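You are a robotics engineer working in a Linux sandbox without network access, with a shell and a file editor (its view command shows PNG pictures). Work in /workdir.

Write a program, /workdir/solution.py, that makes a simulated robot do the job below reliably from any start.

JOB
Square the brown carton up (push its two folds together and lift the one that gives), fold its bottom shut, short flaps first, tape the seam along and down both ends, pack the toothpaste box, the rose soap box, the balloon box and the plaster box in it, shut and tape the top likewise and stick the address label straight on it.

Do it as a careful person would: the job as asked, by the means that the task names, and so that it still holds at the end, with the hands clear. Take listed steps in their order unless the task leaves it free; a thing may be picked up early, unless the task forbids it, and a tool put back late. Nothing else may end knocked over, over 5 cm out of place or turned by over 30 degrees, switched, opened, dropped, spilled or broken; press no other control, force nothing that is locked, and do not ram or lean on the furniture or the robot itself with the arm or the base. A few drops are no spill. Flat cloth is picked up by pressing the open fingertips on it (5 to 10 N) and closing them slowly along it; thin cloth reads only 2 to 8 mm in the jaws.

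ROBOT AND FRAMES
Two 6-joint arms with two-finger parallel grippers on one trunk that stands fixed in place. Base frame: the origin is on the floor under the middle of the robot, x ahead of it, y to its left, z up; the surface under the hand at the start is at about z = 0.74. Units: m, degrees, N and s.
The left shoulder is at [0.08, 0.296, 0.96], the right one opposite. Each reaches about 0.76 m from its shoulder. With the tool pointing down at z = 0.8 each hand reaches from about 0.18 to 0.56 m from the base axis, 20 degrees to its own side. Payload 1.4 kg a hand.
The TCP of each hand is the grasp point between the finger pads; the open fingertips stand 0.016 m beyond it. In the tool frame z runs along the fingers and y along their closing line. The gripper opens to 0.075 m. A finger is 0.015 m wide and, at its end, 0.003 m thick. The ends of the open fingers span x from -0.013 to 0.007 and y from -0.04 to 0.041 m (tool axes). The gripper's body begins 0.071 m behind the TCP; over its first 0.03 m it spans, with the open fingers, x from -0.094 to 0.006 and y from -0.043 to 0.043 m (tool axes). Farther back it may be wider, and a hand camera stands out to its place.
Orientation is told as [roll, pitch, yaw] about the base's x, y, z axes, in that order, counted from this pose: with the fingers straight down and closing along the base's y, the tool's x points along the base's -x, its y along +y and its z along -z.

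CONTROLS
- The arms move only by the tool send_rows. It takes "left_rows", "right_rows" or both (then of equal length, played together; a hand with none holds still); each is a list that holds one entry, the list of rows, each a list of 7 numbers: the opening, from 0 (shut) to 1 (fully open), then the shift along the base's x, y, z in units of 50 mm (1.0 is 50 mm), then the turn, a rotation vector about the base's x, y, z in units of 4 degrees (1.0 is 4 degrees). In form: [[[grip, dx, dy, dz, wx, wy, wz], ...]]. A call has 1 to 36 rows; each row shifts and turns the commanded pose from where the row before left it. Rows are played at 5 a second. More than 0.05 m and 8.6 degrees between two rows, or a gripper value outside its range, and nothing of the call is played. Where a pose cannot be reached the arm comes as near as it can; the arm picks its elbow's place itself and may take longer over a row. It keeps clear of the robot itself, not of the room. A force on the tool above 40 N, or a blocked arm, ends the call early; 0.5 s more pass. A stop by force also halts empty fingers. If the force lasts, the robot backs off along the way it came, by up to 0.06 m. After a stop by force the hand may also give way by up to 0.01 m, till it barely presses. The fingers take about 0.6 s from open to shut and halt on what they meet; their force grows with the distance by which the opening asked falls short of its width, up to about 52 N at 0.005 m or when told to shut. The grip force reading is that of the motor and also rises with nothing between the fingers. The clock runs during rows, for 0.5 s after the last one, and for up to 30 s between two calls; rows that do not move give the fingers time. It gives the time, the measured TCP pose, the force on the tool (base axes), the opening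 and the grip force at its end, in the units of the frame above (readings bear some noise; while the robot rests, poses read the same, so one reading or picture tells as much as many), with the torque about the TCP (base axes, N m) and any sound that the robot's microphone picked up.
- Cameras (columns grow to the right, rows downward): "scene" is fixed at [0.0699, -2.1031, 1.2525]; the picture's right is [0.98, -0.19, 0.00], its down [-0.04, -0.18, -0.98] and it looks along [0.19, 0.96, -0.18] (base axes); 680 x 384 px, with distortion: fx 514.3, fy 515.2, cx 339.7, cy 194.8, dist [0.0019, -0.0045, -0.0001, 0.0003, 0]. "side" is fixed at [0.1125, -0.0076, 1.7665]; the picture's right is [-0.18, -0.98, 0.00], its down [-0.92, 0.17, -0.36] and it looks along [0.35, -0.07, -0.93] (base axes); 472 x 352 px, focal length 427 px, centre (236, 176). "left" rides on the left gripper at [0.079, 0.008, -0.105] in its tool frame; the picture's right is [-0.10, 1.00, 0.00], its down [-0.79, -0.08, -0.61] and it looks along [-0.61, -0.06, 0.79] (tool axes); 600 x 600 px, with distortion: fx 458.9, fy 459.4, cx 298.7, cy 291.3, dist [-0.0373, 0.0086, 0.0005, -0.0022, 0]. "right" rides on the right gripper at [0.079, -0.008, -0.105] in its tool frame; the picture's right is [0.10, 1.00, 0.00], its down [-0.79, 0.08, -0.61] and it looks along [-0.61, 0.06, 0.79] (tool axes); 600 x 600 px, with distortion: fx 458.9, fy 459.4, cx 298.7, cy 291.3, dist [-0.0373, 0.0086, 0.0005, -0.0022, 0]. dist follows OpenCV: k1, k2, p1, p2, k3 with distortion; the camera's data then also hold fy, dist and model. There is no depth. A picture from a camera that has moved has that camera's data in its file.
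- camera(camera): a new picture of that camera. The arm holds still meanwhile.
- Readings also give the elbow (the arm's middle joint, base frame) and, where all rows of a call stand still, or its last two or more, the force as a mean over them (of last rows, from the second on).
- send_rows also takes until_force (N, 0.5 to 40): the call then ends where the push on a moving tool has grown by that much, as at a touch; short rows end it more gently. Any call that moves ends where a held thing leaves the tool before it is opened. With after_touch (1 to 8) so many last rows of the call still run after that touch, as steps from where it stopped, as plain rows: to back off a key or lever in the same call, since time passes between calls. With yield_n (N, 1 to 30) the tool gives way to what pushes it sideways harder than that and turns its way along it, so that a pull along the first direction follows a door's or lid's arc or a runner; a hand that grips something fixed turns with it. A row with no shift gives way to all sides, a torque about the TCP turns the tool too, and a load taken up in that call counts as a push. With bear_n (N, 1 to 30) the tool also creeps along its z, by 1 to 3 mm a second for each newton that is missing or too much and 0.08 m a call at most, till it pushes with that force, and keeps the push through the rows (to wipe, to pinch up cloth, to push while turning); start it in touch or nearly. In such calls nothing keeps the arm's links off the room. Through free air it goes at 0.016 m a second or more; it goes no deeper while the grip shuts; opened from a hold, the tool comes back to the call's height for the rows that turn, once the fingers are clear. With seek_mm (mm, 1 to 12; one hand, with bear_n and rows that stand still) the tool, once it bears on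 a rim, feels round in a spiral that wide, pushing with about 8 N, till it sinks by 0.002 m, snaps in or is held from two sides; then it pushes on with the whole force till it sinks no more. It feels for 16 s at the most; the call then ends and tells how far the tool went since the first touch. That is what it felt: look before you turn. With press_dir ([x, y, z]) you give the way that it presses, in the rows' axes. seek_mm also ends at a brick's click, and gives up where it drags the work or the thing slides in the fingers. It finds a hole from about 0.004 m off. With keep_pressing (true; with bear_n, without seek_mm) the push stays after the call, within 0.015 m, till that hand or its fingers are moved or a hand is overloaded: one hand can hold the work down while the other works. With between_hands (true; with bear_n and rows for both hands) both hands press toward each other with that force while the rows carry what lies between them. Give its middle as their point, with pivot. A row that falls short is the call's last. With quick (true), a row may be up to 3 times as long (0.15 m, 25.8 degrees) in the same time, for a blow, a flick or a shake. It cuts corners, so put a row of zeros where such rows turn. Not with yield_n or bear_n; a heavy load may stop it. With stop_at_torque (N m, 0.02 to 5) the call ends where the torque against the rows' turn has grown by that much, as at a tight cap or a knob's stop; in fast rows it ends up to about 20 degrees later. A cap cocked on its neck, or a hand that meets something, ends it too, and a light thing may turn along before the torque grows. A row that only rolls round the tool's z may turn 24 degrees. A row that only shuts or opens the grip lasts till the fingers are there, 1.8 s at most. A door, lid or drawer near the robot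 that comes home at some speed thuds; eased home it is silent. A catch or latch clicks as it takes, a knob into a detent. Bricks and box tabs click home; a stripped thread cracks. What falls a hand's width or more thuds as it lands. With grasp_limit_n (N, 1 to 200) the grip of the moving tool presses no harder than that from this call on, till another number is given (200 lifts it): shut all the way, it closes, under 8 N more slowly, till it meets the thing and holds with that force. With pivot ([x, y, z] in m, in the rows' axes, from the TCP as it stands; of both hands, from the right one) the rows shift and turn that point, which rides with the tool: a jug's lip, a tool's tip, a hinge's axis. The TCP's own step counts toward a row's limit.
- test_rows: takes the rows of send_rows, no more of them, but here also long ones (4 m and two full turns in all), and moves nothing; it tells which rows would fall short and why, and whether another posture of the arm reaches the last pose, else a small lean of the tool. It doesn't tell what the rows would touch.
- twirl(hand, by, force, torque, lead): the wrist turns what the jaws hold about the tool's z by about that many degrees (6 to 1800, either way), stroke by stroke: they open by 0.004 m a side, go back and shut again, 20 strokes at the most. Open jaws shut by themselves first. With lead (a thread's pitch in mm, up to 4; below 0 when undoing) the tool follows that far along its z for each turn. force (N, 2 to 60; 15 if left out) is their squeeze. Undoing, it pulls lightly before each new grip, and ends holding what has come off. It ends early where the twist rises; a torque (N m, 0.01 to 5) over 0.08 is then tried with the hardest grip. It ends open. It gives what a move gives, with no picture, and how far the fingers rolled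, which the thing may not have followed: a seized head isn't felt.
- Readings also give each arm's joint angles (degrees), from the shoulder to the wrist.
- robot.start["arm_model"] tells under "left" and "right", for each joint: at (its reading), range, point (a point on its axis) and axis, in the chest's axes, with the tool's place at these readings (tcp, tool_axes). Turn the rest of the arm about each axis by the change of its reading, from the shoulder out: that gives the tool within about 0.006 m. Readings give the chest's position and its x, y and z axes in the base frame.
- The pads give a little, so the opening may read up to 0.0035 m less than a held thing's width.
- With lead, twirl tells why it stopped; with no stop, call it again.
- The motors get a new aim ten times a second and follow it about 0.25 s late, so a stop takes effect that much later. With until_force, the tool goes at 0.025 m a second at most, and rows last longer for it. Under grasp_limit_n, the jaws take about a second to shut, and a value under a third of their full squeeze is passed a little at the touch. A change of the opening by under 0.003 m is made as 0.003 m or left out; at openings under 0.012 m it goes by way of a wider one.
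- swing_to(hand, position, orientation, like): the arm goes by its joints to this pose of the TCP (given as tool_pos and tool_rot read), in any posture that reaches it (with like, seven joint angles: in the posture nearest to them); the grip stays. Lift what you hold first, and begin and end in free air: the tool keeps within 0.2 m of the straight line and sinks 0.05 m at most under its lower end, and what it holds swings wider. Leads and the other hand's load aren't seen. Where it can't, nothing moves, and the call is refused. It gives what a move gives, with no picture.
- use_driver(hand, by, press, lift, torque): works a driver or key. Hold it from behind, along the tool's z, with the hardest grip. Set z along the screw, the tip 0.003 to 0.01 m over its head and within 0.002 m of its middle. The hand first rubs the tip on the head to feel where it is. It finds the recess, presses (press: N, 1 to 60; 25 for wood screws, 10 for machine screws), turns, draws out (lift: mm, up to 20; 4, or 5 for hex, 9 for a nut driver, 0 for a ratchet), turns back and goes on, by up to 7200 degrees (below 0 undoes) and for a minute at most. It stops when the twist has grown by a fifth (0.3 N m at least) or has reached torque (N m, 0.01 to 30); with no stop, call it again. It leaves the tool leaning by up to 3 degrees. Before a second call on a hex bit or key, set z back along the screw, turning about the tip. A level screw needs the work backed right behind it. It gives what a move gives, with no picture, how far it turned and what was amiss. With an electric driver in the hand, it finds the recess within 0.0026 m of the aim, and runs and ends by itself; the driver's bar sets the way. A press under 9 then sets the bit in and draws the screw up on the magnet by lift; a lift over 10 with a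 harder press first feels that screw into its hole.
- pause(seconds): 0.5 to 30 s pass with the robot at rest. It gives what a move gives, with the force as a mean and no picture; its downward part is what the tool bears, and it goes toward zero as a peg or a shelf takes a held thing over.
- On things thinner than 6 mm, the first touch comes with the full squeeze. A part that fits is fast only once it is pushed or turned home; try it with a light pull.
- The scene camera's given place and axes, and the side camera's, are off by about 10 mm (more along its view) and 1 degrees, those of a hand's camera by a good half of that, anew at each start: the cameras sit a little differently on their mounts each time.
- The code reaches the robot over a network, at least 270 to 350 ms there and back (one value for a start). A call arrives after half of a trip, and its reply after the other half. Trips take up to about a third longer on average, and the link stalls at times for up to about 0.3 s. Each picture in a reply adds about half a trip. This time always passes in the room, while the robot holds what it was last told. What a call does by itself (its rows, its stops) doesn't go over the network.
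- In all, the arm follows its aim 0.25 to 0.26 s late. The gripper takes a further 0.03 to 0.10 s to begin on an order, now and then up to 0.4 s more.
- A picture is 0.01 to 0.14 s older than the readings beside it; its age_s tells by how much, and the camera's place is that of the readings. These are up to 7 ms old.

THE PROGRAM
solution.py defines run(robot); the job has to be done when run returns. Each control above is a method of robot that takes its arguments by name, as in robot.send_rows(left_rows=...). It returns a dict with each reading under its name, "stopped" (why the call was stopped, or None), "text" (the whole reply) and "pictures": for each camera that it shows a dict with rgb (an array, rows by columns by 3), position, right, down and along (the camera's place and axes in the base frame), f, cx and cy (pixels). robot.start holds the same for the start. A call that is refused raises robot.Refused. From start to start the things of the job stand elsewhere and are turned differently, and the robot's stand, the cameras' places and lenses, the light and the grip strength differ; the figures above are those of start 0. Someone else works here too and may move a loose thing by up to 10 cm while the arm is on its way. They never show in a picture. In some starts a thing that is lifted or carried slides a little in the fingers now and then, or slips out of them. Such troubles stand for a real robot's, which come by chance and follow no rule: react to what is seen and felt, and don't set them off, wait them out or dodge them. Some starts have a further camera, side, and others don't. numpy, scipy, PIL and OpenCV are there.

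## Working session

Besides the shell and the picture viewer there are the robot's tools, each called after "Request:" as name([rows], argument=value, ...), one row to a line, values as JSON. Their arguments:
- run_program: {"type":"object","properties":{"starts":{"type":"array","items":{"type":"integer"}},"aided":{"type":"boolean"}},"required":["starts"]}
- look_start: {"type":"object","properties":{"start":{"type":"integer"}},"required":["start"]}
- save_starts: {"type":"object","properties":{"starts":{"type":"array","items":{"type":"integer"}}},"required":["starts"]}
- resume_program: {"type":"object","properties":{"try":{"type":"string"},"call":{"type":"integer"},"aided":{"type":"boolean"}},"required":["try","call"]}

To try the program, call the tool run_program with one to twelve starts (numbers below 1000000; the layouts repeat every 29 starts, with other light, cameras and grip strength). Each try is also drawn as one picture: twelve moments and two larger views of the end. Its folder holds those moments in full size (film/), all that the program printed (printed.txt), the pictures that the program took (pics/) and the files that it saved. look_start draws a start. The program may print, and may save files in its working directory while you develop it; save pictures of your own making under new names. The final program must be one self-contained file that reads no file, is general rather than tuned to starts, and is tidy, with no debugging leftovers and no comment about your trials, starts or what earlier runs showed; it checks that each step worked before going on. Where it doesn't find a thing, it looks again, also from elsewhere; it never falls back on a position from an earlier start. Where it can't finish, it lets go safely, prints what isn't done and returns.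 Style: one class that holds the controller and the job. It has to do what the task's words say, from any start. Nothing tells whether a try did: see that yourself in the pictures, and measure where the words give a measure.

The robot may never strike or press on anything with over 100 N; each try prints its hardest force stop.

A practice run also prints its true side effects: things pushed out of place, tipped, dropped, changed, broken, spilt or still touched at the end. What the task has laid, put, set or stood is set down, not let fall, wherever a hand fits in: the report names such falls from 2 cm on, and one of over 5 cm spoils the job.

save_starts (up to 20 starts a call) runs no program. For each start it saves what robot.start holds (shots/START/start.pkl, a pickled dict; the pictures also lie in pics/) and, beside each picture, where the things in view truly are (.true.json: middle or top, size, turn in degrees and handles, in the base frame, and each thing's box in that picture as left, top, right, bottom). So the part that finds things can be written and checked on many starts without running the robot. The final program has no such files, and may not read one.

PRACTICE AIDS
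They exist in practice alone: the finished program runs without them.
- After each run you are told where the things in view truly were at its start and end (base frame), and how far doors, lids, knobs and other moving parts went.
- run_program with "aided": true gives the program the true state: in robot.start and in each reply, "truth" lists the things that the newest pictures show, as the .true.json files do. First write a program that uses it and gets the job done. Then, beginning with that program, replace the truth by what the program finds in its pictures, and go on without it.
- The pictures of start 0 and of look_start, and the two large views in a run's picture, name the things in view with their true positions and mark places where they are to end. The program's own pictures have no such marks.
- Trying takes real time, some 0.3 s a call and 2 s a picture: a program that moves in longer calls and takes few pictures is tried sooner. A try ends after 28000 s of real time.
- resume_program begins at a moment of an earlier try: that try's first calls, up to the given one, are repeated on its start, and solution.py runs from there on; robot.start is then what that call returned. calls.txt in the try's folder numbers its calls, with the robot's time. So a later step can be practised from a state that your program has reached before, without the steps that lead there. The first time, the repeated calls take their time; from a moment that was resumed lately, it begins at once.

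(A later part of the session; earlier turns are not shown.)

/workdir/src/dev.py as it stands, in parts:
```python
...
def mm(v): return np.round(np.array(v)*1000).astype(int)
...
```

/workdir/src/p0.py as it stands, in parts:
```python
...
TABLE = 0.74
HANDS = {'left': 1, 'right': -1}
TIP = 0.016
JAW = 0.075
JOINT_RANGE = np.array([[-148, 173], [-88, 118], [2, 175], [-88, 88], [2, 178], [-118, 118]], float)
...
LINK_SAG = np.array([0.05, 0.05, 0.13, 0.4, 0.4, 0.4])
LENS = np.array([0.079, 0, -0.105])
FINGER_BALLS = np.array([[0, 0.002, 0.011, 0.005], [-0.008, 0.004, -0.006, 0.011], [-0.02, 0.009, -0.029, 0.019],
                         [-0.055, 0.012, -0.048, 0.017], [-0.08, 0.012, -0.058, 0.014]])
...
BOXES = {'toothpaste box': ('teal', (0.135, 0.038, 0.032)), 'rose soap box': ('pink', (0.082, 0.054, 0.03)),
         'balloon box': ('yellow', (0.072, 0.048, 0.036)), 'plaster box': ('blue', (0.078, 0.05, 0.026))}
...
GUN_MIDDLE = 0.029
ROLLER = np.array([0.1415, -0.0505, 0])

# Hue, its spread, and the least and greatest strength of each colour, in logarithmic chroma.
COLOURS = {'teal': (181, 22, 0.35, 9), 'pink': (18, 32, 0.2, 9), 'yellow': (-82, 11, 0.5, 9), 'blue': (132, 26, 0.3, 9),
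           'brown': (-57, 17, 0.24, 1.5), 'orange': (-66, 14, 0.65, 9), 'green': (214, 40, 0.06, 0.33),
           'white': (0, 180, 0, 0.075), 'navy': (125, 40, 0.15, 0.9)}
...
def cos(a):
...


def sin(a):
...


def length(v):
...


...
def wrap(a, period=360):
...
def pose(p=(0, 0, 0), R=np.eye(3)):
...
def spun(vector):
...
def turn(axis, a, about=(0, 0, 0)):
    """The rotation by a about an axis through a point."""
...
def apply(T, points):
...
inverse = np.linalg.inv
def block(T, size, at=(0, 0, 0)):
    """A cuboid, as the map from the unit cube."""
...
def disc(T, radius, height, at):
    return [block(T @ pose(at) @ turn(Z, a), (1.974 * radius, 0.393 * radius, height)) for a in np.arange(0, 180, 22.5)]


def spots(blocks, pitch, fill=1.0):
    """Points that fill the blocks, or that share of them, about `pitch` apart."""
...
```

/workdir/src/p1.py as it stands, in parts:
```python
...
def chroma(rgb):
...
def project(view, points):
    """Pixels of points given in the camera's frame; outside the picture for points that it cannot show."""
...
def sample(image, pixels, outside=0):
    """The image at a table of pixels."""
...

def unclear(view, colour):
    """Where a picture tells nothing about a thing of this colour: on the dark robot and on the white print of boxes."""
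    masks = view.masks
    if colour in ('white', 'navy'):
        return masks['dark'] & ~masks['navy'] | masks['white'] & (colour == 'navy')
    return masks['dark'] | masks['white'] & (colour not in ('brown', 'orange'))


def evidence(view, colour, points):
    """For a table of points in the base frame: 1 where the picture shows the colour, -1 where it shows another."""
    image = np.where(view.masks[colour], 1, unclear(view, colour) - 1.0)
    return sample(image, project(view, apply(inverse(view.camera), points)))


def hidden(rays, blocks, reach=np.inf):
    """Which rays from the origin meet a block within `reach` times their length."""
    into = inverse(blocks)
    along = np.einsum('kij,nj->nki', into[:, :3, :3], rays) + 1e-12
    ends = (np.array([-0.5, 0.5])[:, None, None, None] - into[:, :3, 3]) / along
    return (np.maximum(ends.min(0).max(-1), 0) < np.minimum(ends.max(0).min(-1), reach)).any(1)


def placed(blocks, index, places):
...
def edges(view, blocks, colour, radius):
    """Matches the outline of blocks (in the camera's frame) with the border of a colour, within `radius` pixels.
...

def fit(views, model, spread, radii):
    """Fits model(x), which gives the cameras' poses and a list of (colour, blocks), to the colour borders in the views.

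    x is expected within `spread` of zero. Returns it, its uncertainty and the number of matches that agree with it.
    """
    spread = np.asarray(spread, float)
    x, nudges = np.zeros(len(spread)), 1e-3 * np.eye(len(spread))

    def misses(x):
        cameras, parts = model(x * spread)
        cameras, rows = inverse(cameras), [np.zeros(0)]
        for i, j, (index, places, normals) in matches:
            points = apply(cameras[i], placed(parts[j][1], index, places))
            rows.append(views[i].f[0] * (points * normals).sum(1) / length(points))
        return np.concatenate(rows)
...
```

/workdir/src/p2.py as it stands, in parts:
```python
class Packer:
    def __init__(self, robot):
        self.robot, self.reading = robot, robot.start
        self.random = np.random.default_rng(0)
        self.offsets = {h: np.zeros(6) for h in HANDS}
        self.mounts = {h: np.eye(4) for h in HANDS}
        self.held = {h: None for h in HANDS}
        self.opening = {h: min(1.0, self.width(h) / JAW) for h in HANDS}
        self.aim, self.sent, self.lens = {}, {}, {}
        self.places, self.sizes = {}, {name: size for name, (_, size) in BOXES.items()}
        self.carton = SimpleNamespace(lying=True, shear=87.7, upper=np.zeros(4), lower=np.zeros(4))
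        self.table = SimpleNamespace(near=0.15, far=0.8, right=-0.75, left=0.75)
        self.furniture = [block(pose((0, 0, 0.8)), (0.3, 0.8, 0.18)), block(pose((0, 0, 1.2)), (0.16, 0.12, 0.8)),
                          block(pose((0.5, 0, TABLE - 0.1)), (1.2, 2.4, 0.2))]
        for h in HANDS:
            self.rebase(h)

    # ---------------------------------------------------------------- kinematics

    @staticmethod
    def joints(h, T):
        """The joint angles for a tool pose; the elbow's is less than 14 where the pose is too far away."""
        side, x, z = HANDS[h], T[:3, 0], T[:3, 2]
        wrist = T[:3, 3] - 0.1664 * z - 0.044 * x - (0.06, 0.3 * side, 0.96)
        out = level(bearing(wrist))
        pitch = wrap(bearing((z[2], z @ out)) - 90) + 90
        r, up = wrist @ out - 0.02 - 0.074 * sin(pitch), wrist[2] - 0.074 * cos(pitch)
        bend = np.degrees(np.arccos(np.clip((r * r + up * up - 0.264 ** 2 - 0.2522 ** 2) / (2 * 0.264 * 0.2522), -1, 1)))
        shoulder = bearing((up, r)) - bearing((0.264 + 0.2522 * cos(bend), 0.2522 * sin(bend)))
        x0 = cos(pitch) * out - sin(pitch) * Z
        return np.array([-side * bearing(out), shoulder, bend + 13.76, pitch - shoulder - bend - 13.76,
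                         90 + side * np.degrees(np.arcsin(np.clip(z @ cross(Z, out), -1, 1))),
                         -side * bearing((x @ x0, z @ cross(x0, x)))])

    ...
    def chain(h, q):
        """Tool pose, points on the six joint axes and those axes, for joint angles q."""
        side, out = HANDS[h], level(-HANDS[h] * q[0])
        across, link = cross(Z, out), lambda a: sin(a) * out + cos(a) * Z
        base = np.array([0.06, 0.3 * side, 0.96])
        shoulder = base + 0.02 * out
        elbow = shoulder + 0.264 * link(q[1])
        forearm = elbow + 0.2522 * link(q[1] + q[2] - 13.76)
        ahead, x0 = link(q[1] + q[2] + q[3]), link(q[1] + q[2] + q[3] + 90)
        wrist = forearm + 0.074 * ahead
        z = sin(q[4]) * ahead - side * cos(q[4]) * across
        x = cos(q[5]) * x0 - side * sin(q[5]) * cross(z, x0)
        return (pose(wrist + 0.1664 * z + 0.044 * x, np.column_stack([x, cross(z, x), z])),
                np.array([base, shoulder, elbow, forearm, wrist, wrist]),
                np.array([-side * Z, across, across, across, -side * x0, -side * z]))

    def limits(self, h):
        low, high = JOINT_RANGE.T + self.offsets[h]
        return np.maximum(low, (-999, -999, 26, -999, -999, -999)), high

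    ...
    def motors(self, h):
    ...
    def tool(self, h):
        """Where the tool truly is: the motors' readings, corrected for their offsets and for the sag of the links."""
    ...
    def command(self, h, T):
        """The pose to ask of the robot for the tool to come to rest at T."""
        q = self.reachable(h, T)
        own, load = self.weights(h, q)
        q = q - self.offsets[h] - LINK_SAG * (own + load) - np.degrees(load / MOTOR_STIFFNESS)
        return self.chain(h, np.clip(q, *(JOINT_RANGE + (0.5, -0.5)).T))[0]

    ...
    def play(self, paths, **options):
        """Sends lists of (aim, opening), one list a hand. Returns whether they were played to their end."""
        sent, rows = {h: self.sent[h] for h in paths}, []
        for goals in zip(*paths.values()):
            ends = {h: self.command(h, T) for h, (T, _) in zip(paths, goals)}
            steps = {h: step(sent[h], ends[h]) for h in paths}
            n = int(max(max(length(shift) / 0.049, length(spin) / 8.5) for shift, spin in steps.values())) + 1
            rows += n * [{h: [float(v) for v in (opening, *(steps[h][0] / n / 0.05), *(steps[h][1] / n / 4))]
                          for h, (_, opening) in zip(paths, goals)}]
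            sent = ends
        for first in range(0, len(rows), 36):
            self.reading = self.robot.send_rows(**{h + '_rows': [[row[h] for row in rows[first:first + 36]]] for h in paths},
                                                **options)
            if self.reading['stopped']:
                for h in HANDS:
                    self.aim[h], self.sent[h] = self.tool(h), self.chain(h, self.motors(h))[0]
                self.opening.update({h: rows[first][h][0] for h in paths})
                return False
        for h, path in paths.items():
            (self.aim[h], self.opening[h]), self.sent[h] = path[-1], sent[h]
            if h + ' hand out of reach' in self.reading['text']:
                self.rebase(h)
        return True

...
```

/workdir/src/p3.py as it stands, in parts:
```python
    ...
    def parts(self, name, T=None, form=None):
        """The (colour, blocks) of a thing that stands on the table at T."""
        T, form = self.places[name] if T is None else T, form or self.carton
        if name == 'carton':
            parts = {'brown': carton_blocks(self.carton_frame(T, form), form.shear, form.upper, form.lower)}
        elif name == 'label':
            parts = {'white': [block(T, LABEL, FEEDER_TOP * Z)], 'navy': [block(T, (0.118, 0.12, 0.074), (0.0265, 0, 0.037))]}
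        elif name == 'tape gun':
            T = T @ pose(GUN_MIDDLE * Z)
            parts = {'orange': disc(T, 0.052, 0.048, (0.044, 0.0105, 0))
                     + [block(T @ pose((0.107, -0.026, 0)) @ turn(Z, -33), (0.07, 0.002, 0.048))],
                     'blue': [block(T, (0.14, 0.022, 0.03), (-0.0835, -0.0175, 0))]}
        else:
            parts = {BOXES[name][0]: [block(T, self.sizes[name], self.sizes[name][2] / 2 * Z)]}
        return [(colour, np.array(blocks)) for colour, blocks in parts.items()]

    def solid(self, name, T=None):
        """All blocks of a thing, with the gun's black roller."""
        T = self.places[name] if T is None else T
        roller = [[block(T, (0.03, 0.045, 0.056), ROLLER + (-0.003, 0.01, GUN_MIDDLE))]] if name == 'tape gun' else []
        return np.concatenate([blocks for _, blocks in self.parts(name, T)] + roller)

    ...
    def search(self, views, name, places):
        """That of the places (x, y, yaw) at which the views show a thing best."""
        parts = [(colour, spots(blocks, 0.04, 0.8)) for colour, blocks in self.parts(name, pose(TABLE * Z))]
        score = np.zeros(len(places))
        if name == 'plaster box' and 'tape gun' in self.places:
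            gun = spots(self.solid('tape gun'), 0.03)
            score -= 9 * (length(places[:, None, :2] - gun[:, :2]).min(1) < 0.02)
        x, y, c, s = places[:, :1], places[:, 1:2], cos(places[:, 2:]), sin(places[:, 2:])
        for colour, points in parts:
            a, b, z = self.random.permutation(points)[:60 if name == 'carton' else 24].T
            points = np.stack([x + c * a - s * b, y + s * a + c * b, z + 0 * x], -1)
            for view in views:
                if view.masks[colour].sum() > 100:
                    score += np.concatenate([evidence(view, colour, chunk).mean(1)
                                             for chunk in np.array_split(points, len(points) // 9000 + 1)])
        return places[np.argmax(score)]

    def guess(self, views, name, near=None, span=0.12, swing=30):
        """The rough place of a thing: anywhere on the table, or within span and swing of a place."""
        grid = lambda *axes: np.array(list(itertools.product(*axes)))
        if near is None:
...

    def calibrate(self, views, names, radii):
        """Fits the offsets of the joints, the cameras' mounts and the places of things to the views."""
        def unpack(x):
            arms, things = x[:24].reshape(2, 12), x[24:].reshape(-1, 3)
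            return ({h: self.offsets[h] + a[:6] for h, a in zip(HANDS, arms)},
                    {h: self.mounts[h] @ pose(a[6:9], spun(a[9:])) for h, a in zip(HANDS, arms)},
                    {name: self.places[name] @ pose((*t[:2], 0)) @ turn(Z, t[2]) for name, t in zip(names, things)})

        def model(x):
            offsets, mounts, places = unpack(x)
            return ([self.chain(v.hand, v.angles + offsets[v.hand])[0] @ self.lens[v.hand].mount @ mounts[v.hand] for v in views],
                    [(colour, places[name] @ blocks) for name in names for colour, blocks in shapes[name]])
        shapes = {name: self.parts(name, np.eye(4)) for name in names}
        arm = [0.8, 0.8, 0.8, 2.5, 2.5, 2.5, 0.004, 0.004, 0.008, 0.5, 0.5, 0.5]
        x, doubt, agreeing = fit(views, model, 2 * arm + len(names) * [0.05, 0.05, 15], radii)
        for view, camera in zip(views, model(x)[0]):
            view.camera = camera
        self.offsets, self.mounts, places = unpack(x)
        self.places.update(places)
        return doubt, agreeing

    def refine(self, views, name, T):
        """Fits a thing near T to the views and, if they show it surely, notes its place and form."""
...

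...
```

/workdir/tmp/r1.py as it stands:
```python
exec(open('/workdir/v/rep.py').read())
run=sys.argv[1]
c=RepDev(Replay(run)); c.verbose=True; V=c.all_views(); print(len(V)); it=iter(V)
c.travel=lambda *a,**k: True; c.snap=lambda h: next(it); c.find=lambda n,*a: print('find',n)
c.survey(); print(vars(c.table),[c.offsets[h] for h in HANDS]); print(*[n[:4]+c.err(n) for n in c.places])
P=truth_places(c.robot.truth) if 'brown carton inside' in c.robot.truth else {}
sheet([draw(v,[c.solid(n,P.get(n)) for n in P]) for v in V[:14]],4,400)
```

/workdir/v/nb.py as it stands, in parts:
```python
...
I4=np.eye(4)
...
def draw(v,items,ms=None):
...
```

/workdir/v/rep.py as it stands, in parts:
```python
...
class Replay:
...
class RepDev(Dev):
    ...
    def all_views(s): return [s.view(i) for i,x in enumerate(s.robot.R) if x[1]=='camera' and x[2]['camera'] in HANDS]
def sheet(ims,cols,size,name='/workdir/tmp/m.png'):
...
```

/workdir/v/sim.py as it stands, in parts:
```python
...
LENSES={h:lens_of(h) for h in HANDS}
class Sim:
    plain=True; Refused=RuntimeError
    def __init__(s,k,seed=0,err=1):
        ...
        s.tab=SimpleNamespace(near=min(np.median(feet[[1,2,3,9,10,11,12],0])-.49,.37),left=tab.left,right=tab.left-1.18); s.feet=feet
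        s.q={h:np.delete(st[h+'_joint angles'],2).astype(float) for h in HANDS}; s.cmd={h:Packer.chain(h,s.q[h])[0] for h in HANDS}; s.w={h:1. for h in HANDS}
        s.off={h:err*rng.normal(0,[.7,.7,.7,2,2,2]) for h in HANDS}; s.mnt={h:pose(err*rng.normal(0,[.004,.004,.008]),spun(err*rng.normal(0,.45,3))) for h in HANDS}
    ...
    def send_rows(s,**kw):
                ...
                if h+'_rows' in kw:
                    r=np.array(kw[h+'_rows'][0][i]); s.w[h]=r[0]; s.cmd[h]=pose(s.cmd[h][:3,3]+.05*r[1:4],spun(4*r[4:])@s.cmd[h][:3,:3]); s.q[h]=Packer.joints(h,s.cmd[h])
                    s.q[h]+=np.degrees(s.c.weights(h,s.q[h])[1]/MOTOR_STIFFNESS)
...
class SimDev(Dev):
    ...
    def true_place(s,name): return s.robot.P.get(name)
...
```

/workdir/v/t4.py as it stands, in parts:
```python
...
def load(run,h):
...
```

```bash
cd /workdir && python3 - <<'EOF'
import re
s=open('src/p2.py').read()
s=s.replace("""        self.mounts = {h: np.eye(4) for h in HANDS}
""","""        self.bases, self.mounts = {h: np.eye(4) for h in HANDS}, {h: np.eye(4) for h in HANDS}
""")
s=s.replace("""    @staticmethod
    def joints(h, T):
        \"\"\"The joint angles for a tool pose; the elbow's is less than 14 where the pose is too far away.\"\"\"
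""","""    def joints(self, h, T):
        \"\"\"The joint angles for a tool pose; the elbow's is less than 14 where the pose is too far away.\"\"\"
        T = inverse(self.bases[h]) @ T
""")
s=s.replace("""    @staticmethod
    def chain(h, q):
        \"\"\"Tool pose, points on the six joint axes and those axes, for joint angles q.\"\"\"
""","""    @staticmethod
    def nominal(h, q):
        \"\"\"Tool pose, points on the six joint axes and those axes, for joint angles q, as the robot reckons them.\"\"\"
""")
s=s.replace("""    def limits(self, h):""","""    def chain(self, h, q):
        \"\"\"The same for the arm as it is truly mounted.\"\"\"
        (T, points, axes), B = self.nominal(h, q), self.bases[h]
        return B @ T, apply(B, points), axes @ B[:3, :3].T

    def limits(self, h):""")
s=s.replace("return self.chain(h, np.clip(q, *(JOINT_RANGE","return self.nominal(h, np.clip(q, *(JOINT_RANGE")
s=s.replace("self.tool(h), self.chain(h, self.motors(h))[0]","self.tool(h), self.nominal(h, self.motors(h))[0]")
open('src/p2.py','w').write(s)
s=open('src/p3.py').read()
a=s.index("    def calibrate"); b=s.index("    def refine")
s=s[:a]+'''    def calibrate(self, views, names, radii):
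        """Fits the offsets of the joints, the mounts of arms and cameras and the places of things to the views."""
        def unpack(x):
            arms, things = list(zip(HANDS, x[:34].reshape(2, 17))), zip(names, x[34:].reshape(-1, 3))
            return ({h: a[:6] for h, a in arms}, {h: pose(a[6:9], spun(a[9:12])) for h, a in arms},
                    {h: pose(a[12:15]) @ turn(X, a[15], shoulder_of(h)) @ turn(Y, a[16], shoulder_of(h)) for h, a in arms},
                    {name: self.places[name] @ pose((*t[:2], 0)) @ turn(Z, t[2]) for name, t in things})

        def model(x):
            offsets, mounts, bases, places = unpack(self.errors_and(x))
            return ([bases[v.hand] @ self.nominal(v.hand, v.angles + offsets[v.hand])[0] @ self.lens[v.hand].mount @ mounts[v.hand]
                     for v in views], [(colour, places[name] @ blocks) for name in names for colour, blocks in shapes[name]])
'''+s[b:]
EOF
cat > tmp/ed.py <<'EOF'
s=open('/workdir/src/p3.py').read()
a=s.index("    def calibrate"); b=s.index("    def refine")
s=s[:a]+'''    def calibrate(self, views, names, radii):
        """Fits the offsets of the joints, the mounts of arms and cameras and the places of things to the views."""
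        def unpack(x):
            arms, things = list(zip(HANDS, x[:34].reshape(2, 17))), zip(names, x[34:].reshape(-1, 3))
            return ({h: a[:6] for h, a in arms}, {h: pose(a[6:9], spun(a[9:12])) for h, a in arms},
                    {h: pose(a[12:15]) @ turn(X, a[15], SHOULDERS[h]) @ turn(Y, a[16], SHOULDERS[h]) for h, a in arms},
                    {name: self.places[name] @ pose((*t[:2], 0)) @ turn(Z, t[2]) for name, t in things})

        def model(x):
            offsets, mounts, bases, places = unpack(x)
            return ([bases[v.hand] @ self.nominal(v.hand, v.angles + offsets[v.hand])[0] @ self.lens[v.hand].mount @ mounts[v.hand]
                     for v in views], [(colour, places[name] @ blocks) for name in names for colour, blocks in shapes[name]])
        shapes = {name: self.parts(name, np.eye(4)) for name in names}
        x, doubt, agreeing = fit(views, model, 2 * ARM_ERRORS + len(names) * [0.05, 0.05, 15], radii, self.errors)
        for view, camera in zip(views, model(x)[0]):
            view.camera = camera
        self.errors, (self.offsets, self.mounts, self.bases, places) = x[:34], unpack(x)
        self.places.update(places)
        return doubt, agreeing

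'''+s[b:]
open('/workdir/src/p3.py','w').write(s)
s=open('/workdir/src/p2.py').read()
s=s.replace("self.offsets = {h: np.zeros(6) for h in HANDS}","self.errors, self.offsets = np.zeros(34), {h: np.zeros(6) for h in HANDS}")
s=s.replace("- (0.06, 0.3 * side, 0.96)","- SHOULDERS[h]").replace("base = np.array([0.06, 0.3 * side, 0.96])\n        shoulder = base + 0.02 * out","shoulder = SHOULDERS[h] + 0.02 * out").replace("np.array([base, shoulder,","np.array([SHOULDERS[h], shoulder,")
open('/workdir/src/p2.py','w').write(s)
s=open('/workdir/src/p0.py').read()
s=s.replace("TIP = 0.016","SHOULDERS = {h: np.array([0.06, 0.3 * side, 0.96]) for h, side in HANDS.items()}\nTIP = 0.016")
s=s.replace("LENS = np.array([0.079, 0, -0.105])\n","""# What is to be expected of an arm's errors: six joint offsets, shift and turn of its camera, shift and tilt of its mount.
ARM_ERRORS = [0.6, 0.6, 0.6, 2.5, 2.5, 2.5, 0.004, 0.004, 0.009, 0.45, 0.45, 0.45, 0.006, 0.003, 0.003, 0.3, 0.6]
""")
open('/workdir/src/p0.py','w').write(s)
s=open('/workdir/src/p1.py').read()
s=s.replace("def fit(views, model, spread, radii):","def fit(views, model, spread, radii, start=()):").replace("x is expected within `spread` of zero. Returns it, its uncertainty and the number of matches that agree with it.","x is expected within `spread` of zero; `start` is a guess at its first entries. Returns x, its uncertainty and the\n    number of matches that agree with it.")
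s=s.replace("x, nudges = np.zeros(len(spread)), 1e-3","x, nudges = np.r_[start, np.zeros(len(spread) - len(start))] / spread, 1e-3")
open('/workdir/src/p1.py','w').write(s)
EOF
python3 tmp/ed.py; sed -i 's/Packer\.chain(/Packer.nominal(/g; s/Packer\.joints(h,s.cmd\[h\])/NOM.joints(h,s.cmd[h])/' v/sim.py; sed -i 's/^class Sim:/NOM=Packer(FakeRobot)\nclass Sim:/' v/sim.py
cat > tmp/r2.py <<'EOF'
exec(open('/workdir/v/rep.py').read())
OUT={}; ST={}
for k in (3,5,28):
    c=RepDev(Replay(f'064_start{k}')); V=c.all_views(); T=c.robot.truth
    P={n:c.true_place(n) for n in ['carton','label','tape gun',*BOXES]}; c.places=dict(P)
    f0=fit; fit=lambda v,m,sp,r,st=(): f0(v,m,np.r_[sp[:34],[1e-5]*(len(sp)-34)],r,st)
    print(k,c.calibrate(V,[n for n in P if n!='tape gun'],(60,40,25,15,8,6,4,3))[1],(c.errors*np.tile([1]*6+[1000]*3+[1]*3+[1000]*3+[1]*2,2)).round(1)); fit=f0
    OUT[k]=(V,P,c.errors,c.lens)
pickle.dump(OUT,open('tmp/ref064.pkl','wb'))
V,P,x,_=OUT[3]; V2,P2=OUT[28][:2]; V3,P3=OUT[5][:2]
def crop(v,T):
    G=c.solid('tape gun',T); im=draw(v,[G[8:]])[::-1,::-1]; p=project(v,apply(inverse(v.camera),spots(G,.03))); 
    if (p<0).any() or p.max()>620: return None
    m=(p.min(0)+p.max(0))/2; r=np.ptp(p,axis=0).max()*.6
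    return (r,cv2.warpAffine(np.ascontiguousarray(im),np.array([[250/r,0,250-m[0]*250/r],[0,250/r,250-m[1]*250/r]]),(500,500),flags=cv2.INTER_CUBIC)[::-1,::-1])
L=[x for k in OUT for v in OUT[k][0] if (x:=crop(v,OUT[k][1]['tape gun']))]; L.sort(key=lambda a:-a[0]); print(len(L)); sheet([x[1] for x in L[:9]],3,450)
EOF
python3 tmp/r2.py
```

```text
3 4052 [  0.    0.    0.1  -1.    0.1   1.7  -1.8  -0.4  -5.4   0.3   0.1   0.1  -1.6   1.6  -0.1   0.1  -0.9   0.4  -0.5  -0.5  -3.3   1.3   2.4  -0.4   6.9  -3.   -0.3  -0.2
  -0.  -13.3   0.7   0.5   0.   -0.1]
5 2810 [  0.4  -0.1  -0.6  -1.3   1.4   3.8   6.7   2.9   6.9   0.7  -0.3  -0.6  -5.1   0.5  -2.3   0.1  -0.6   0.4   0.1  -0.2  -1.5   1.5  -1.9   5.9   3.7 -16.6   0.6   0.2
  -0.2  -2.7   1.8  -2.    0.2  -0.7]
28 3340 [-0.7  0.4  0.3 -1.4 -2.2 -2.7  2.5 -1.7  3.6  0.   0.2  0.2 -1.4  0.6 -0.3  0.1 -1.2 -0.6 -0.3 -0.5  2.1 -2.  -1.2  2.6 -1.1  9.9  0.1 -0.3 -0.4  8.6 -0.5 -2.5 -0.3
 -0.2]
20
```

View /workdir/tmp/m.png

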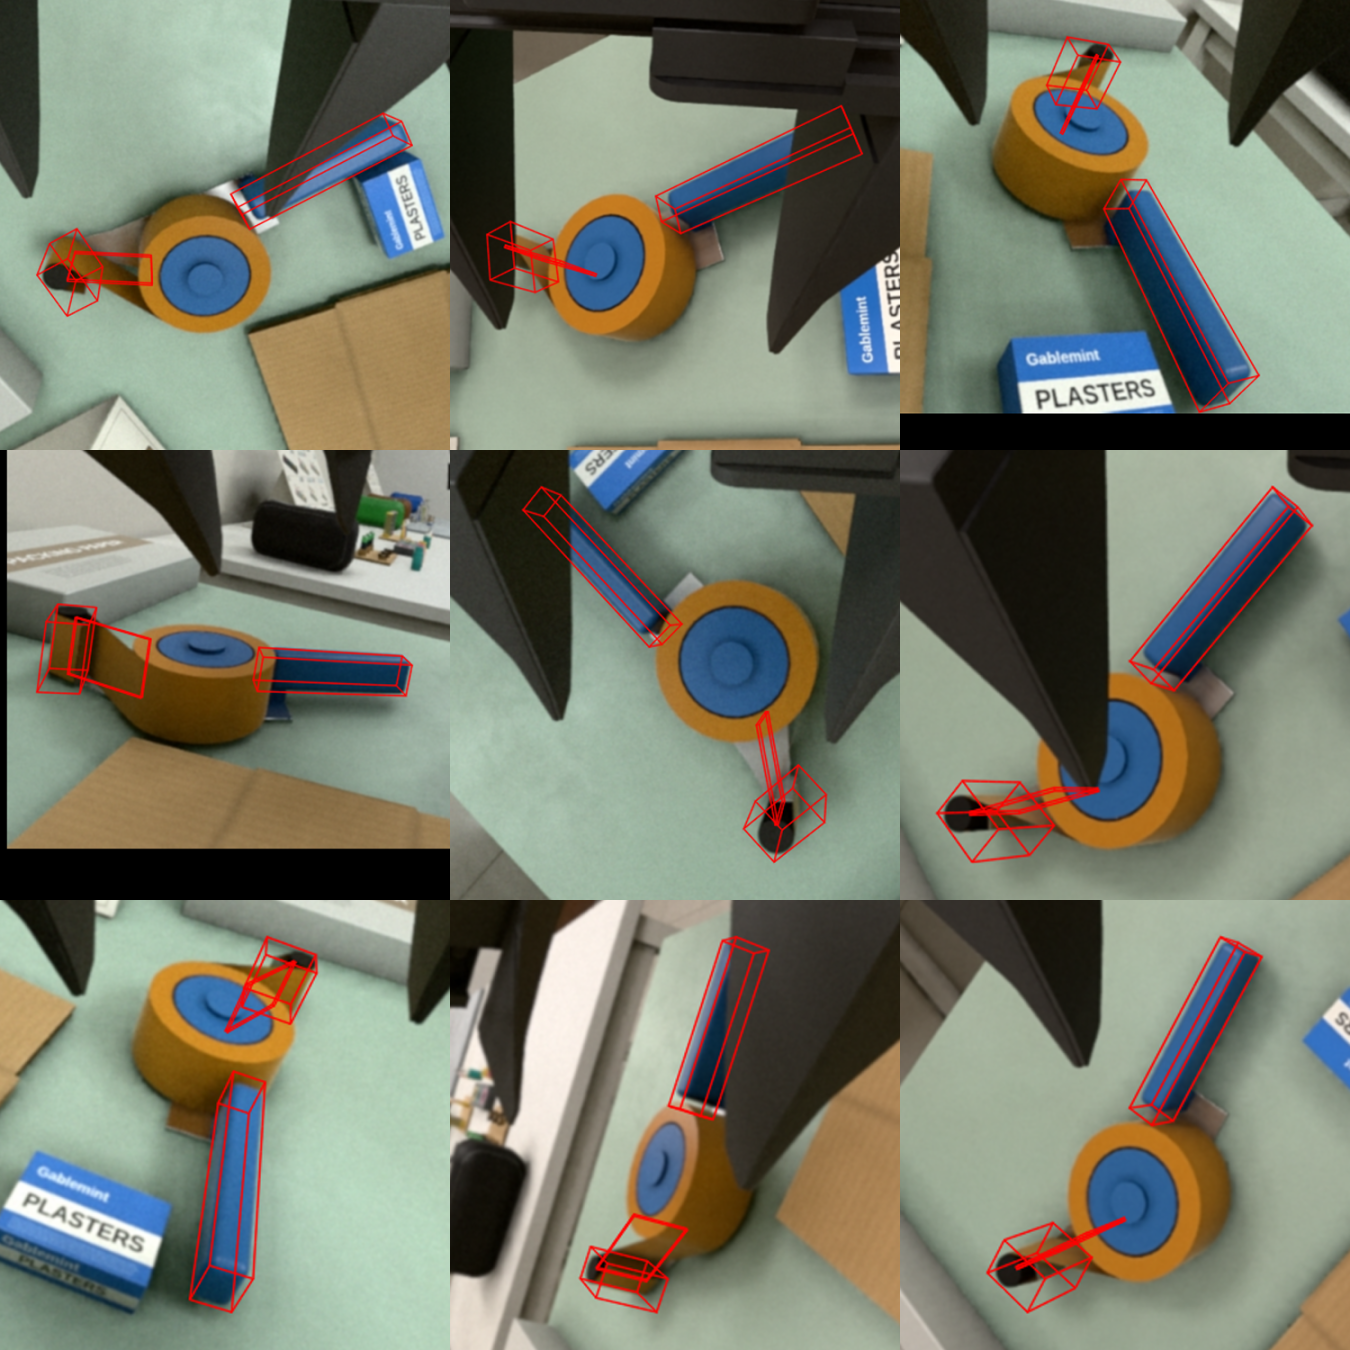

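```bash
cd /workdir && cat > tmp/r8.py <<'EOF'
exec(open('/workdir/v/rep.py').read())
OUT=pickle.load(open('tmp/ref064.pkl','rb')); c=Packer(FakeRobot)
V=[]; 
for k in OUT:
    for v in OUT[k][0]:
        v.G=inverse(OUT[k][1]['tape gun']@pose(GUN_MIDDLE*Z))@v.camera; v.P=OUT[k][1]; v.k=k
        if (project(v,apply(inverse(v.G),[[0,0,0]]))>0).all() and length(v.G[:3,3])<.55: V.append(v)
print(len(V))
un0=unclear
def unclear(view,colour): return un0(view,colour)|(view.masks['blue'] if colour=='orange' else False)
def disc(T,r,h,at): return [block(T@pose(at)@turn(Z,a),(1.954*r,.523*r,h)) for a in range(0,180,30)]
p0=np.array([.044,.0105,0,.052,.048, -.0835,-.0175,0,.135,.02,.03, .033,.025, .108,-.04,-12,.07])
def parts(p):
    return [('orange',np.array(disc(I4,p[3],p[4],p[:3])+[block(pose((p[13],p[14],p[2]))@turn(Z,p[15]),(p[16],.002,p[4]))])),('blue',np.array([block(I4,p[8:11],p[5:8])]+disc(I4,p[11],.002,(p[0],p[1],p[12]))))]
sp=np.full(len(p0),.006); sp[15]=15; sp[16]=1e-4; sp[13]=1e-4
x,d,n=fit(V,lambda x:([v.G for v in V],parts(p0+x)),sp,(12,8,6,4,3,3)); print(n,(p0+x).round(4).tolist(),mm(d*10))
def crop(v):
    G=np.concatenate([b for _,b in parts(p0+x)]); v.camera,K=v.G,v.camera; im=draw(v,[G[6:8]])[::-1,::-1].copy(); p=project(v,apply(inverse(v.camera),spots(G,.03))); v.camera=K
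    for col,B in parts(p0+x):
        m=edges(v,inverse(v.G)@B,col,3)
        for q in project(v,placed(inverse(v.G)@B,*m[:2])): cv2.circle(im,tuple((q*16).astype(int)),14,(0,255,0),-1,cv2.LINE_AA,4)
    if (p<0).any() or p.max()>620: return None
    m=(p.min(0)+p.max(0))/2; r=np.ptp(p,axis=0).max()*.6
    return (r,cv2.warpAffine(im,np.array([[250/r,0,250-m[0]*250/r],[0,250/r,250-m[1]*250/r]]),(500,500),flags=cv2.INTER_CUBIC)[::-1,::-1])
L=[y for v in V if (y:=crop(v))]; L.sort(key=lambda a:-a[0]); sheet([y[1] for y in L[:6]],3,420)
# colours
def hs(v):
    c=chroma(cv2.GaussianBlur(v.rgb,(0,0),.8)); light=v.rgb.max(-1); t=c[(np.abs(c.sum(-1)+.26)<.13)&(np.abs(c[...,0]-c[...,1])<.16)&(light>90)]
    c-=(np.median(t[::7],0) if len(t)>8000 else (-.1,-.12))+np.array([.12,.08]); return np.degrees(np.arctan2(c[...,1],c[...,0])),length(c),light
for k in OUT:
  S={}
  for v in OUT[k][0]:
    H,St,Li=hs(v); P=OUT[k][1]
    for n in ['carton','tape gun',*BOXES]:
        for col,B in c.parts(n,P[n]):
            px=project(v,apply(inverse(v.camera),spots(B[:8] if col=='orange' else B,.01,.7))).astype(int); px=px[(px>0).all(1)&(px<599).all(1)][:,::-1].T
            ok=(St[tuple(px)]>.2)&(Li[tuple(px)]>55)&(np.abs(wrap(H[tuple(px)]-COLOURS[col][0]))<40); S.setdefault((n[:6],col),[]).append(np.c_[wrap(H[tuple(px)]-COLOURS[col][0])+COLOURS[col][0],St[tuple(px)],Li[tuple(px)]][ok])
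  for key,a in S.items():
    a=np.vstack(a); print(k,*key,len(a),np.percentile(a[:,0],[3,15,50,85,97]).round(),np.percentile(a[:,1],[3,15,50,85,97]).round(2),np.percentile(a[:,2],[3,50,97]).round())
EOF
python3 tmp/r8.py
```

```text
22
1881 [0.0368, 0.0093, 0.0003, 0.0533, 0.0511, -0.0876, -0.0179, 0.0002, 0.1283, 0.0187, 0.0295, 0.0367, 0.0244, 0.108, -0.038, 4.3959, 0.07] [    1     1     2     1     6     3     1     5     6     3    10     1     2     1     5 10090     1]
3 carton brown 29647 [-62. -60. -59. -58. -57.] [0.4 0.4 0.4 0.5 0.5] [138. 172. 191.]
3 tape g orange 5524 [-79. -78. -75. -65. -51.] [0.4 0.8 1.5 1.9 2. ] [ 80. 122. 202.]
3 tape g blue 3119 [133. 144. 156. 160. 161.] [0.4 0.7 1.1 1.3 1.3] [ 63.  95. 166.]
3 toothp teal 2496 [175. 180. 181. 183. 190.] [0.2 0.3 0.8 1.5 2.4] [ 83. 160. 236.]
3 rose s pink 2363 [11. 19. 21. 22. 23.] [0.2 0.3 0.5 0.6 0.6] [117. 221. 249.]
3 balloo yellow 1876 [-85. -83. -80. -76. -73.] [0.2 0.5 0.9 1.4 1.8] [105. 214. 248.]
3 plaste blue 1757 [119. 124. 135. 152. 157.] [0.2 0.3 0.6 1.2 1.5] [ 76. 189. 242.]
5 carton brown 22339 [-65. -62. -60. -59. -58.] [0.4 0.4 0.4 0.5 0.6] [119. 167. 189.]
5 tape g orange 8568 [-79. -78. -75. -64. -48.] [0.4 0.8 1.5 2.  2.2] [ 97. 127. 211.]
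5 tape g blue 2862 [130. 138. 149. 161. 163.] [0.4 0.6 0.9 1.4 1.7] [ 59. 119. 184.]
5 toothp teal 1724 [178. 180. 182. 187. 204.] [0.2 0.3 0.8 1.8 2.3] [ 70. 140. 209.]
5 rose s pink 1240 [10. 15. 19. 22. 23.] [0.2 0.3 0.4 0.6 0.6] [ 79. 183. 240.]
5 balloo yellow 1348 [-84. -84. -80. -75. -70.] [0.3 0.4 0.9 1.5 1.7] [108. 159. 244.]
5 plaste blue 1225 [123. 128. 138. 153. 158.] [0.2 0.4 0.7 1.1 1.5] [ 77. 194. 243.]
28 carton brown 28079 [-63. -61. -59. -58. -58.] [0.4 0.4 0.4 0.4 0.5] [129. 161. 188.]
28 tape g orange 10240 [-79. -79. -76. -65. -50.] [0.4 0.9 1.6 2.2 2.4] [ 87. 125. 194.]
28 tape g blue 3461 [138. 143. 149. 160. 162.] [0.5 0.7 0.9 1.3 1.4] [ 69. 135. 185.]
28 toothp teal 1820 [180. 181. 182. 185. 192.] [0.2 0.3 0.8 1.7 2.1] [ 90. 148. 224.]
28 rose s pink 1819 [13. 17. 20. 21. 22.] [0.2 0.2 0.4 0.5 0.6] [103. 188. 230.]
28 balloo yellow 1264 [-92. -84. -81. -76. -72.] [0.2 0.4 0.9 1.4 1.6] [123. 162. 242.]
28 plaste blue 1225 [119. 125. 134. 145. 153.] [0.2 0.3 0.6 0.9 1.3] [ 64. 212. 254.]
```

View /workdir/tmp/m.png

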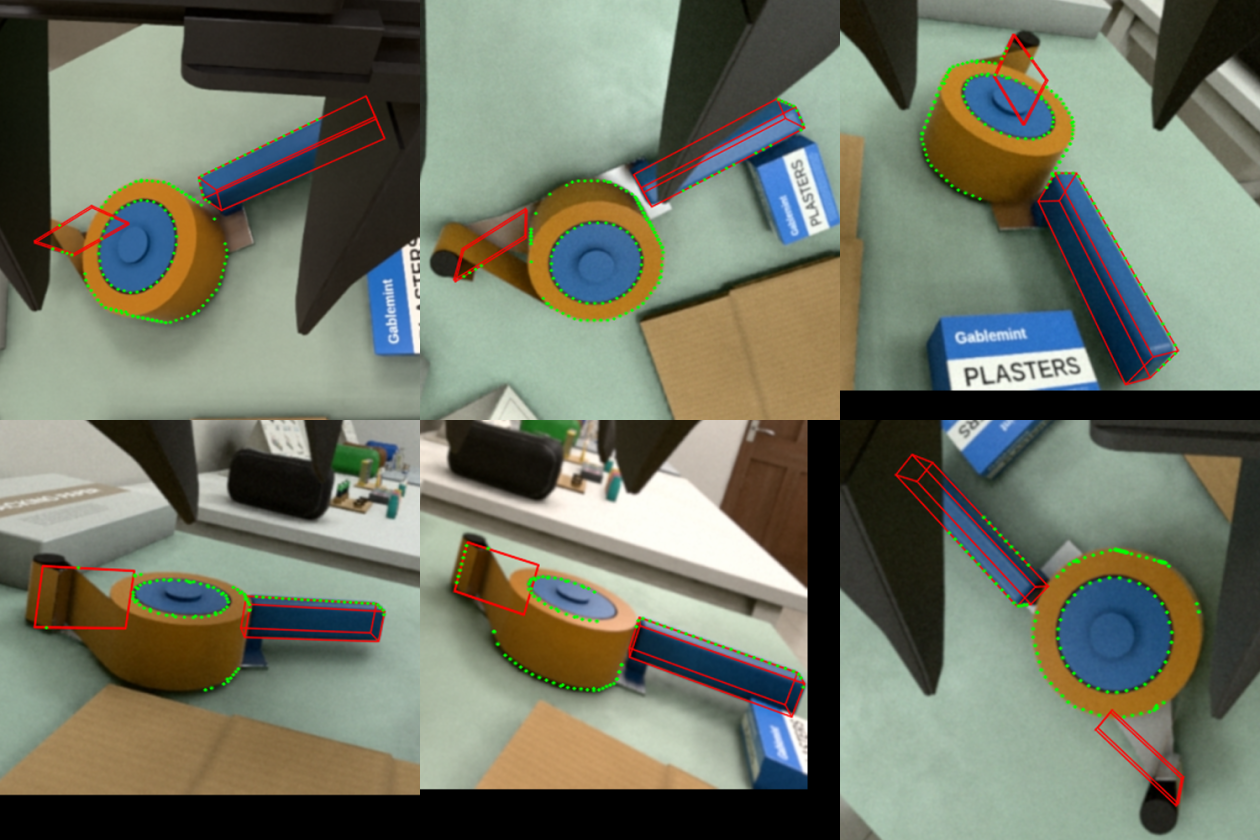

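```bash
cd /workdir && cat > tmp/ed.py <<'EOF'
def sub(f,*pairs):
    s=open('/workdir/'+f).read()
    for a,b in zip(pairs[::2],pairs[1::2]):
        assert s.count(a)==1,(f,a,s.count(a)); s=s.replace(a,b)
    open('/workdir/'+f,'w').write(s)
def between(f,a,b,new):
    s=open('/workdir/'+f).read(); i=s.index(a); j=s.index(b,i) if b else len(s); open('/workdir/'+f,'w').write(s[:i]+new+s[j:])
EOF
python3 - <<'EOF'
exec(open('/workdir/tmp/ed.py').read())
between('src/p0.py',"COLOURS = ","\n\n\n# ---","""COLOURS = {'teal': (185, 19, 0.35, 9), 'pink': (18, 32, 0.2, 9), 'yellow': (-81, 11, 0.45, 9), 'blue': (139, 27, 0.3, 9),
           'brown': (-57, 17, 0.24, 1.5), 'orange': (-70, 16, 0.7, 9), 'green': (214, 40, 0.06, 0.33),
           'white': (0, 180, 0, 0.075), 'navy': (125, 40, 0.15, 0.9)}""")
sub('src/p0.py',"(1.974 * radius, 0.393 * radius, height)) for a in np.arange(0, 180, 22.5)]","(1.954 * radius, 0.523 * radius, height)) for a in range(0, 180, 30)]")
between('src/p1.py',"def unclear","def hidden",'''def unclear(view, colour):
    """Where a picture does not tell whether a thing of this colour ends: on the dark robot and on the thing's other parts."""
    masks, others = view.masks, {'brown': 'dark', 'orange': 'blue', 'white': 'white'}
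    return masks['dark'] & ~(masks['navy'] & (colour in ('white', 'navy'))) | masks[others.get(colour, 'white')]


def evidence(view, colour, points):
    """For a table of points in the base frame: 1 where the picture shows the colour, -1 where it shows the bare table."""
    return sample(1.0 * view.masks[colour] - view.masks['green'], project(view, apply(inverse(view.camera), points)))


''')
between('src/p3.py',"            parts = {'orange'","        else:\n            parts = {BOXES","""            parts = {'orange': disc(T, 0.0533, 0.051, ROLL),
                     'blue': [block(T, (0.128, 0.019, 0.03), (-0.0876, -0.018, 0))] + disc(T, 0.0367, 0.002, ROLL + 0.0245 * Z)}
""")
sub('src/p0.py',"ROLLER = np.array([0.1415, -0.0505, 0])","ROLL, ROLLER = np.array([0.037, 0.0093, 0]), np.array([0.1415, -0.0505, 0])")
sub('src/p3.py',"""        roller = [[block(T, (0.03, 0.045, 0.056), ROLLER + (-0.003, 0.01, GUN_MIDDLE))]] if name == 'tape gun' else []
        return np.concatenate([blocks for _, blocks in self.parts(name, T)] + roller)""",
"""        nose = [block(T @ pose((0.112, -0.024, GUN_MIDDLE)) @ turn(Z, -38), (0.1, 0.036, 0.056))] if name == 'tape gun' else []
        return np.array([B for _, blocks in self.parts(name, T) for B in blocks] + nose)""",
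"with the gun's black roller","with the gun's nose, whose colours are of no use")
between('src/p3.py',"        parts = [(colour, spots(blocks, 0.04, 0.8))","    def guess",'''        x, y, c, s, scores = places[:, :1], places[:, 1:2], cos(places[:, 2:]), sin(places[:, 2:]), []
        for colour, blocks in self.parts(name, pose(TABLE * Z)):
            a, b, z = self.random.permutation(spots(blocks, 0.04, 0.8))[:60 if name == 'carton' else 24].T
            chunks = np.array_split(np.stack([x + c * a - s * b, y + s * a + c * b, z + 0 * x], -1), len(places) // 9000 + 1)
            scores.append(sum(np.concatenate([evidence(view, colour, chunk).mean(1) for chunk in chunks]) for view in views))
        score = np.min(scores, 0) + 0.3 * np.sum(scores, 0)
        if name in BOXES and 'tape gun' in self.places:
            score -= 99 * (length(places[:, None, :2] - spots(self.solid('tape gun'), 0.05)[:, :2]).min(1) < 0.022)
        return places[np.argmax(score)]

''')
EOF
sed -i 's/^P=truth_places.*//; s/^sheet.*//' tmp/r1.py; for k in 3 5 28; do python3 tmp/r1.py 064_start$k | cut -c1-200; done
```

```text
25
   tape gun [ 492 -442] 10 err [ 8 -1]0.1 sd 0.2 0.2 n 596 ev 1.00
   label [542 240] 0 err [7 0]0.2 sd 0.3 0.4 n 219 ev 1.00
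   toothpaste box [317 191] -76 err [7 0]0.0 sd 0.6 0.3 n 156 ev 0.46
   rose soap box [426 245] -12 err [7 0]-0.4 sd 0.3 0.4 n 257 ev 0.99
   balloon box [358 367] -42 err [7 0]0.4 sd 0.4 0.7 n 168 ev 0.99
   plaster box [ 397 -521] 23 err [  62 -151]-64.2 sd 2.3 4.3 n 59 ev 0.52
  cal 2886 [array([-0.1,  0.1,  0.3, -1.2,  0.1,  1.6]), array([ 0.5, -0.5, -0.7, -3.2,  1.2,  2.5])]
find plaster box
{'near': np.float64(0.27000000000000013), 'far': 0.8, 'right': np.float64(-0.6999999999999998), 'left': np.float64(0.5000000000000012)} [array([-0.1,  0.1,  0.3, -1.2,  0.1,  1.6]), array([ 0.5, -0.5,
cart[ 8 -1]0.1 tape[9 0]0.1 labe[7 0]0.0 toot[ 7 -1]-0.1 rose[7 0]-0.4 ball[8 0]0.3
20
   tape gun [ 434 -264] -3 err [ 3 -2]-0.4 sd 0.2 0.1 n 830 ev 1.00
   label [528 411] 29 err [ 5 -2]1.1 sd 0.6 0.7 n 91 ev 0.99
   toothpaste box [291 405] -93 err [5 0]-1.3 sd 0.8 0.5 n 149 ev 0.44
   rose soap box [380 392] -5 err [ 4 -1]-2.3 sd 0.5 0.8 n 113 ev 0.99
   balloon box [366 523] -79 err [ 5 -2]0.3 sd 0.7 0.9 n 110 ev 0.99
   plaster box [ 305 -250] -85 err [  5 -50]13.0 sd 0.8 1.3 n 39 ev 0.63
  cal 2753 [array([ 0.5,  0.2, -0.6, -1.4,  1.4,  3.7]), array([ 0.3,  0.2, -0.1, -1.6,  1.5, -2.1])]
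{'near': np.float64(0.22000000000000008), 'far': np.float64(0.7700000000000006), 'right': np.float64(-0.5499999999999997), 'left': np.float64(0.6600000000000014)} [array([ 0.5,  0.2, -0.6, -1.4,  1.4,
cart[ 5 -2]-0.0 tape[ 4 -2]-0.3 labe[ 5 -2]1.0 toot[ 5 -1]-1.0 rose[ 4 -1]-1.7 ball[ 5 -2]0.2 plas[  6 -50]12.5
20
   tape gun [ 631 -202] 30 err [-5 -3]-0.2 sd 0.2 0.1 n 825 ev 1.00
   label [678 387] -31 err [ 4 -5]3.2 sd 0.6 0.7 n 169 ev 1.00
   toothpaste box [419 394] -84 err [-2 -2]-0.5 sd 0.4 0.3 n 257 ev 0.58
   rose soap box [543 449] 83 err [15 17]-88.1 sd 0.9 1.2 n 56 ev 0.60
   balloon box [438 531] 74 err [ 0 -2]0.8 sd 0.7 1.1 n 86 ev 0.74
   plaster box [ 420 -159] -98 err [-4 -2]-0.8 sd 0.3 0.5 n 182 ev 0.93
  cal 3051 [array([-0.5,  0.6,  0.3, -1.6, -2.3, -2.9]), array([-0.9, -0.2, -0.4,  1.8, -2. , -1.1])]
{'near': np.float64(0.3500000000000002), 'far': 0.8, 'right': np.float64(-0.5599999999999997), 'left': np.float64(0.6500000000000014)} [array([-0.5,  0.6,  0.3, -1.6, -2.3, -2.9]), array([-0.9, -0.2, 
cart[-2 -1]-0.1 tape[-4 -3]-0.2 labe[ 5 -5]3.2 toot[-1 -2]-0.6 rose[16 16]-88.2 ball[ 1 -2]0.4 plas[-3 -2]-0.6
```

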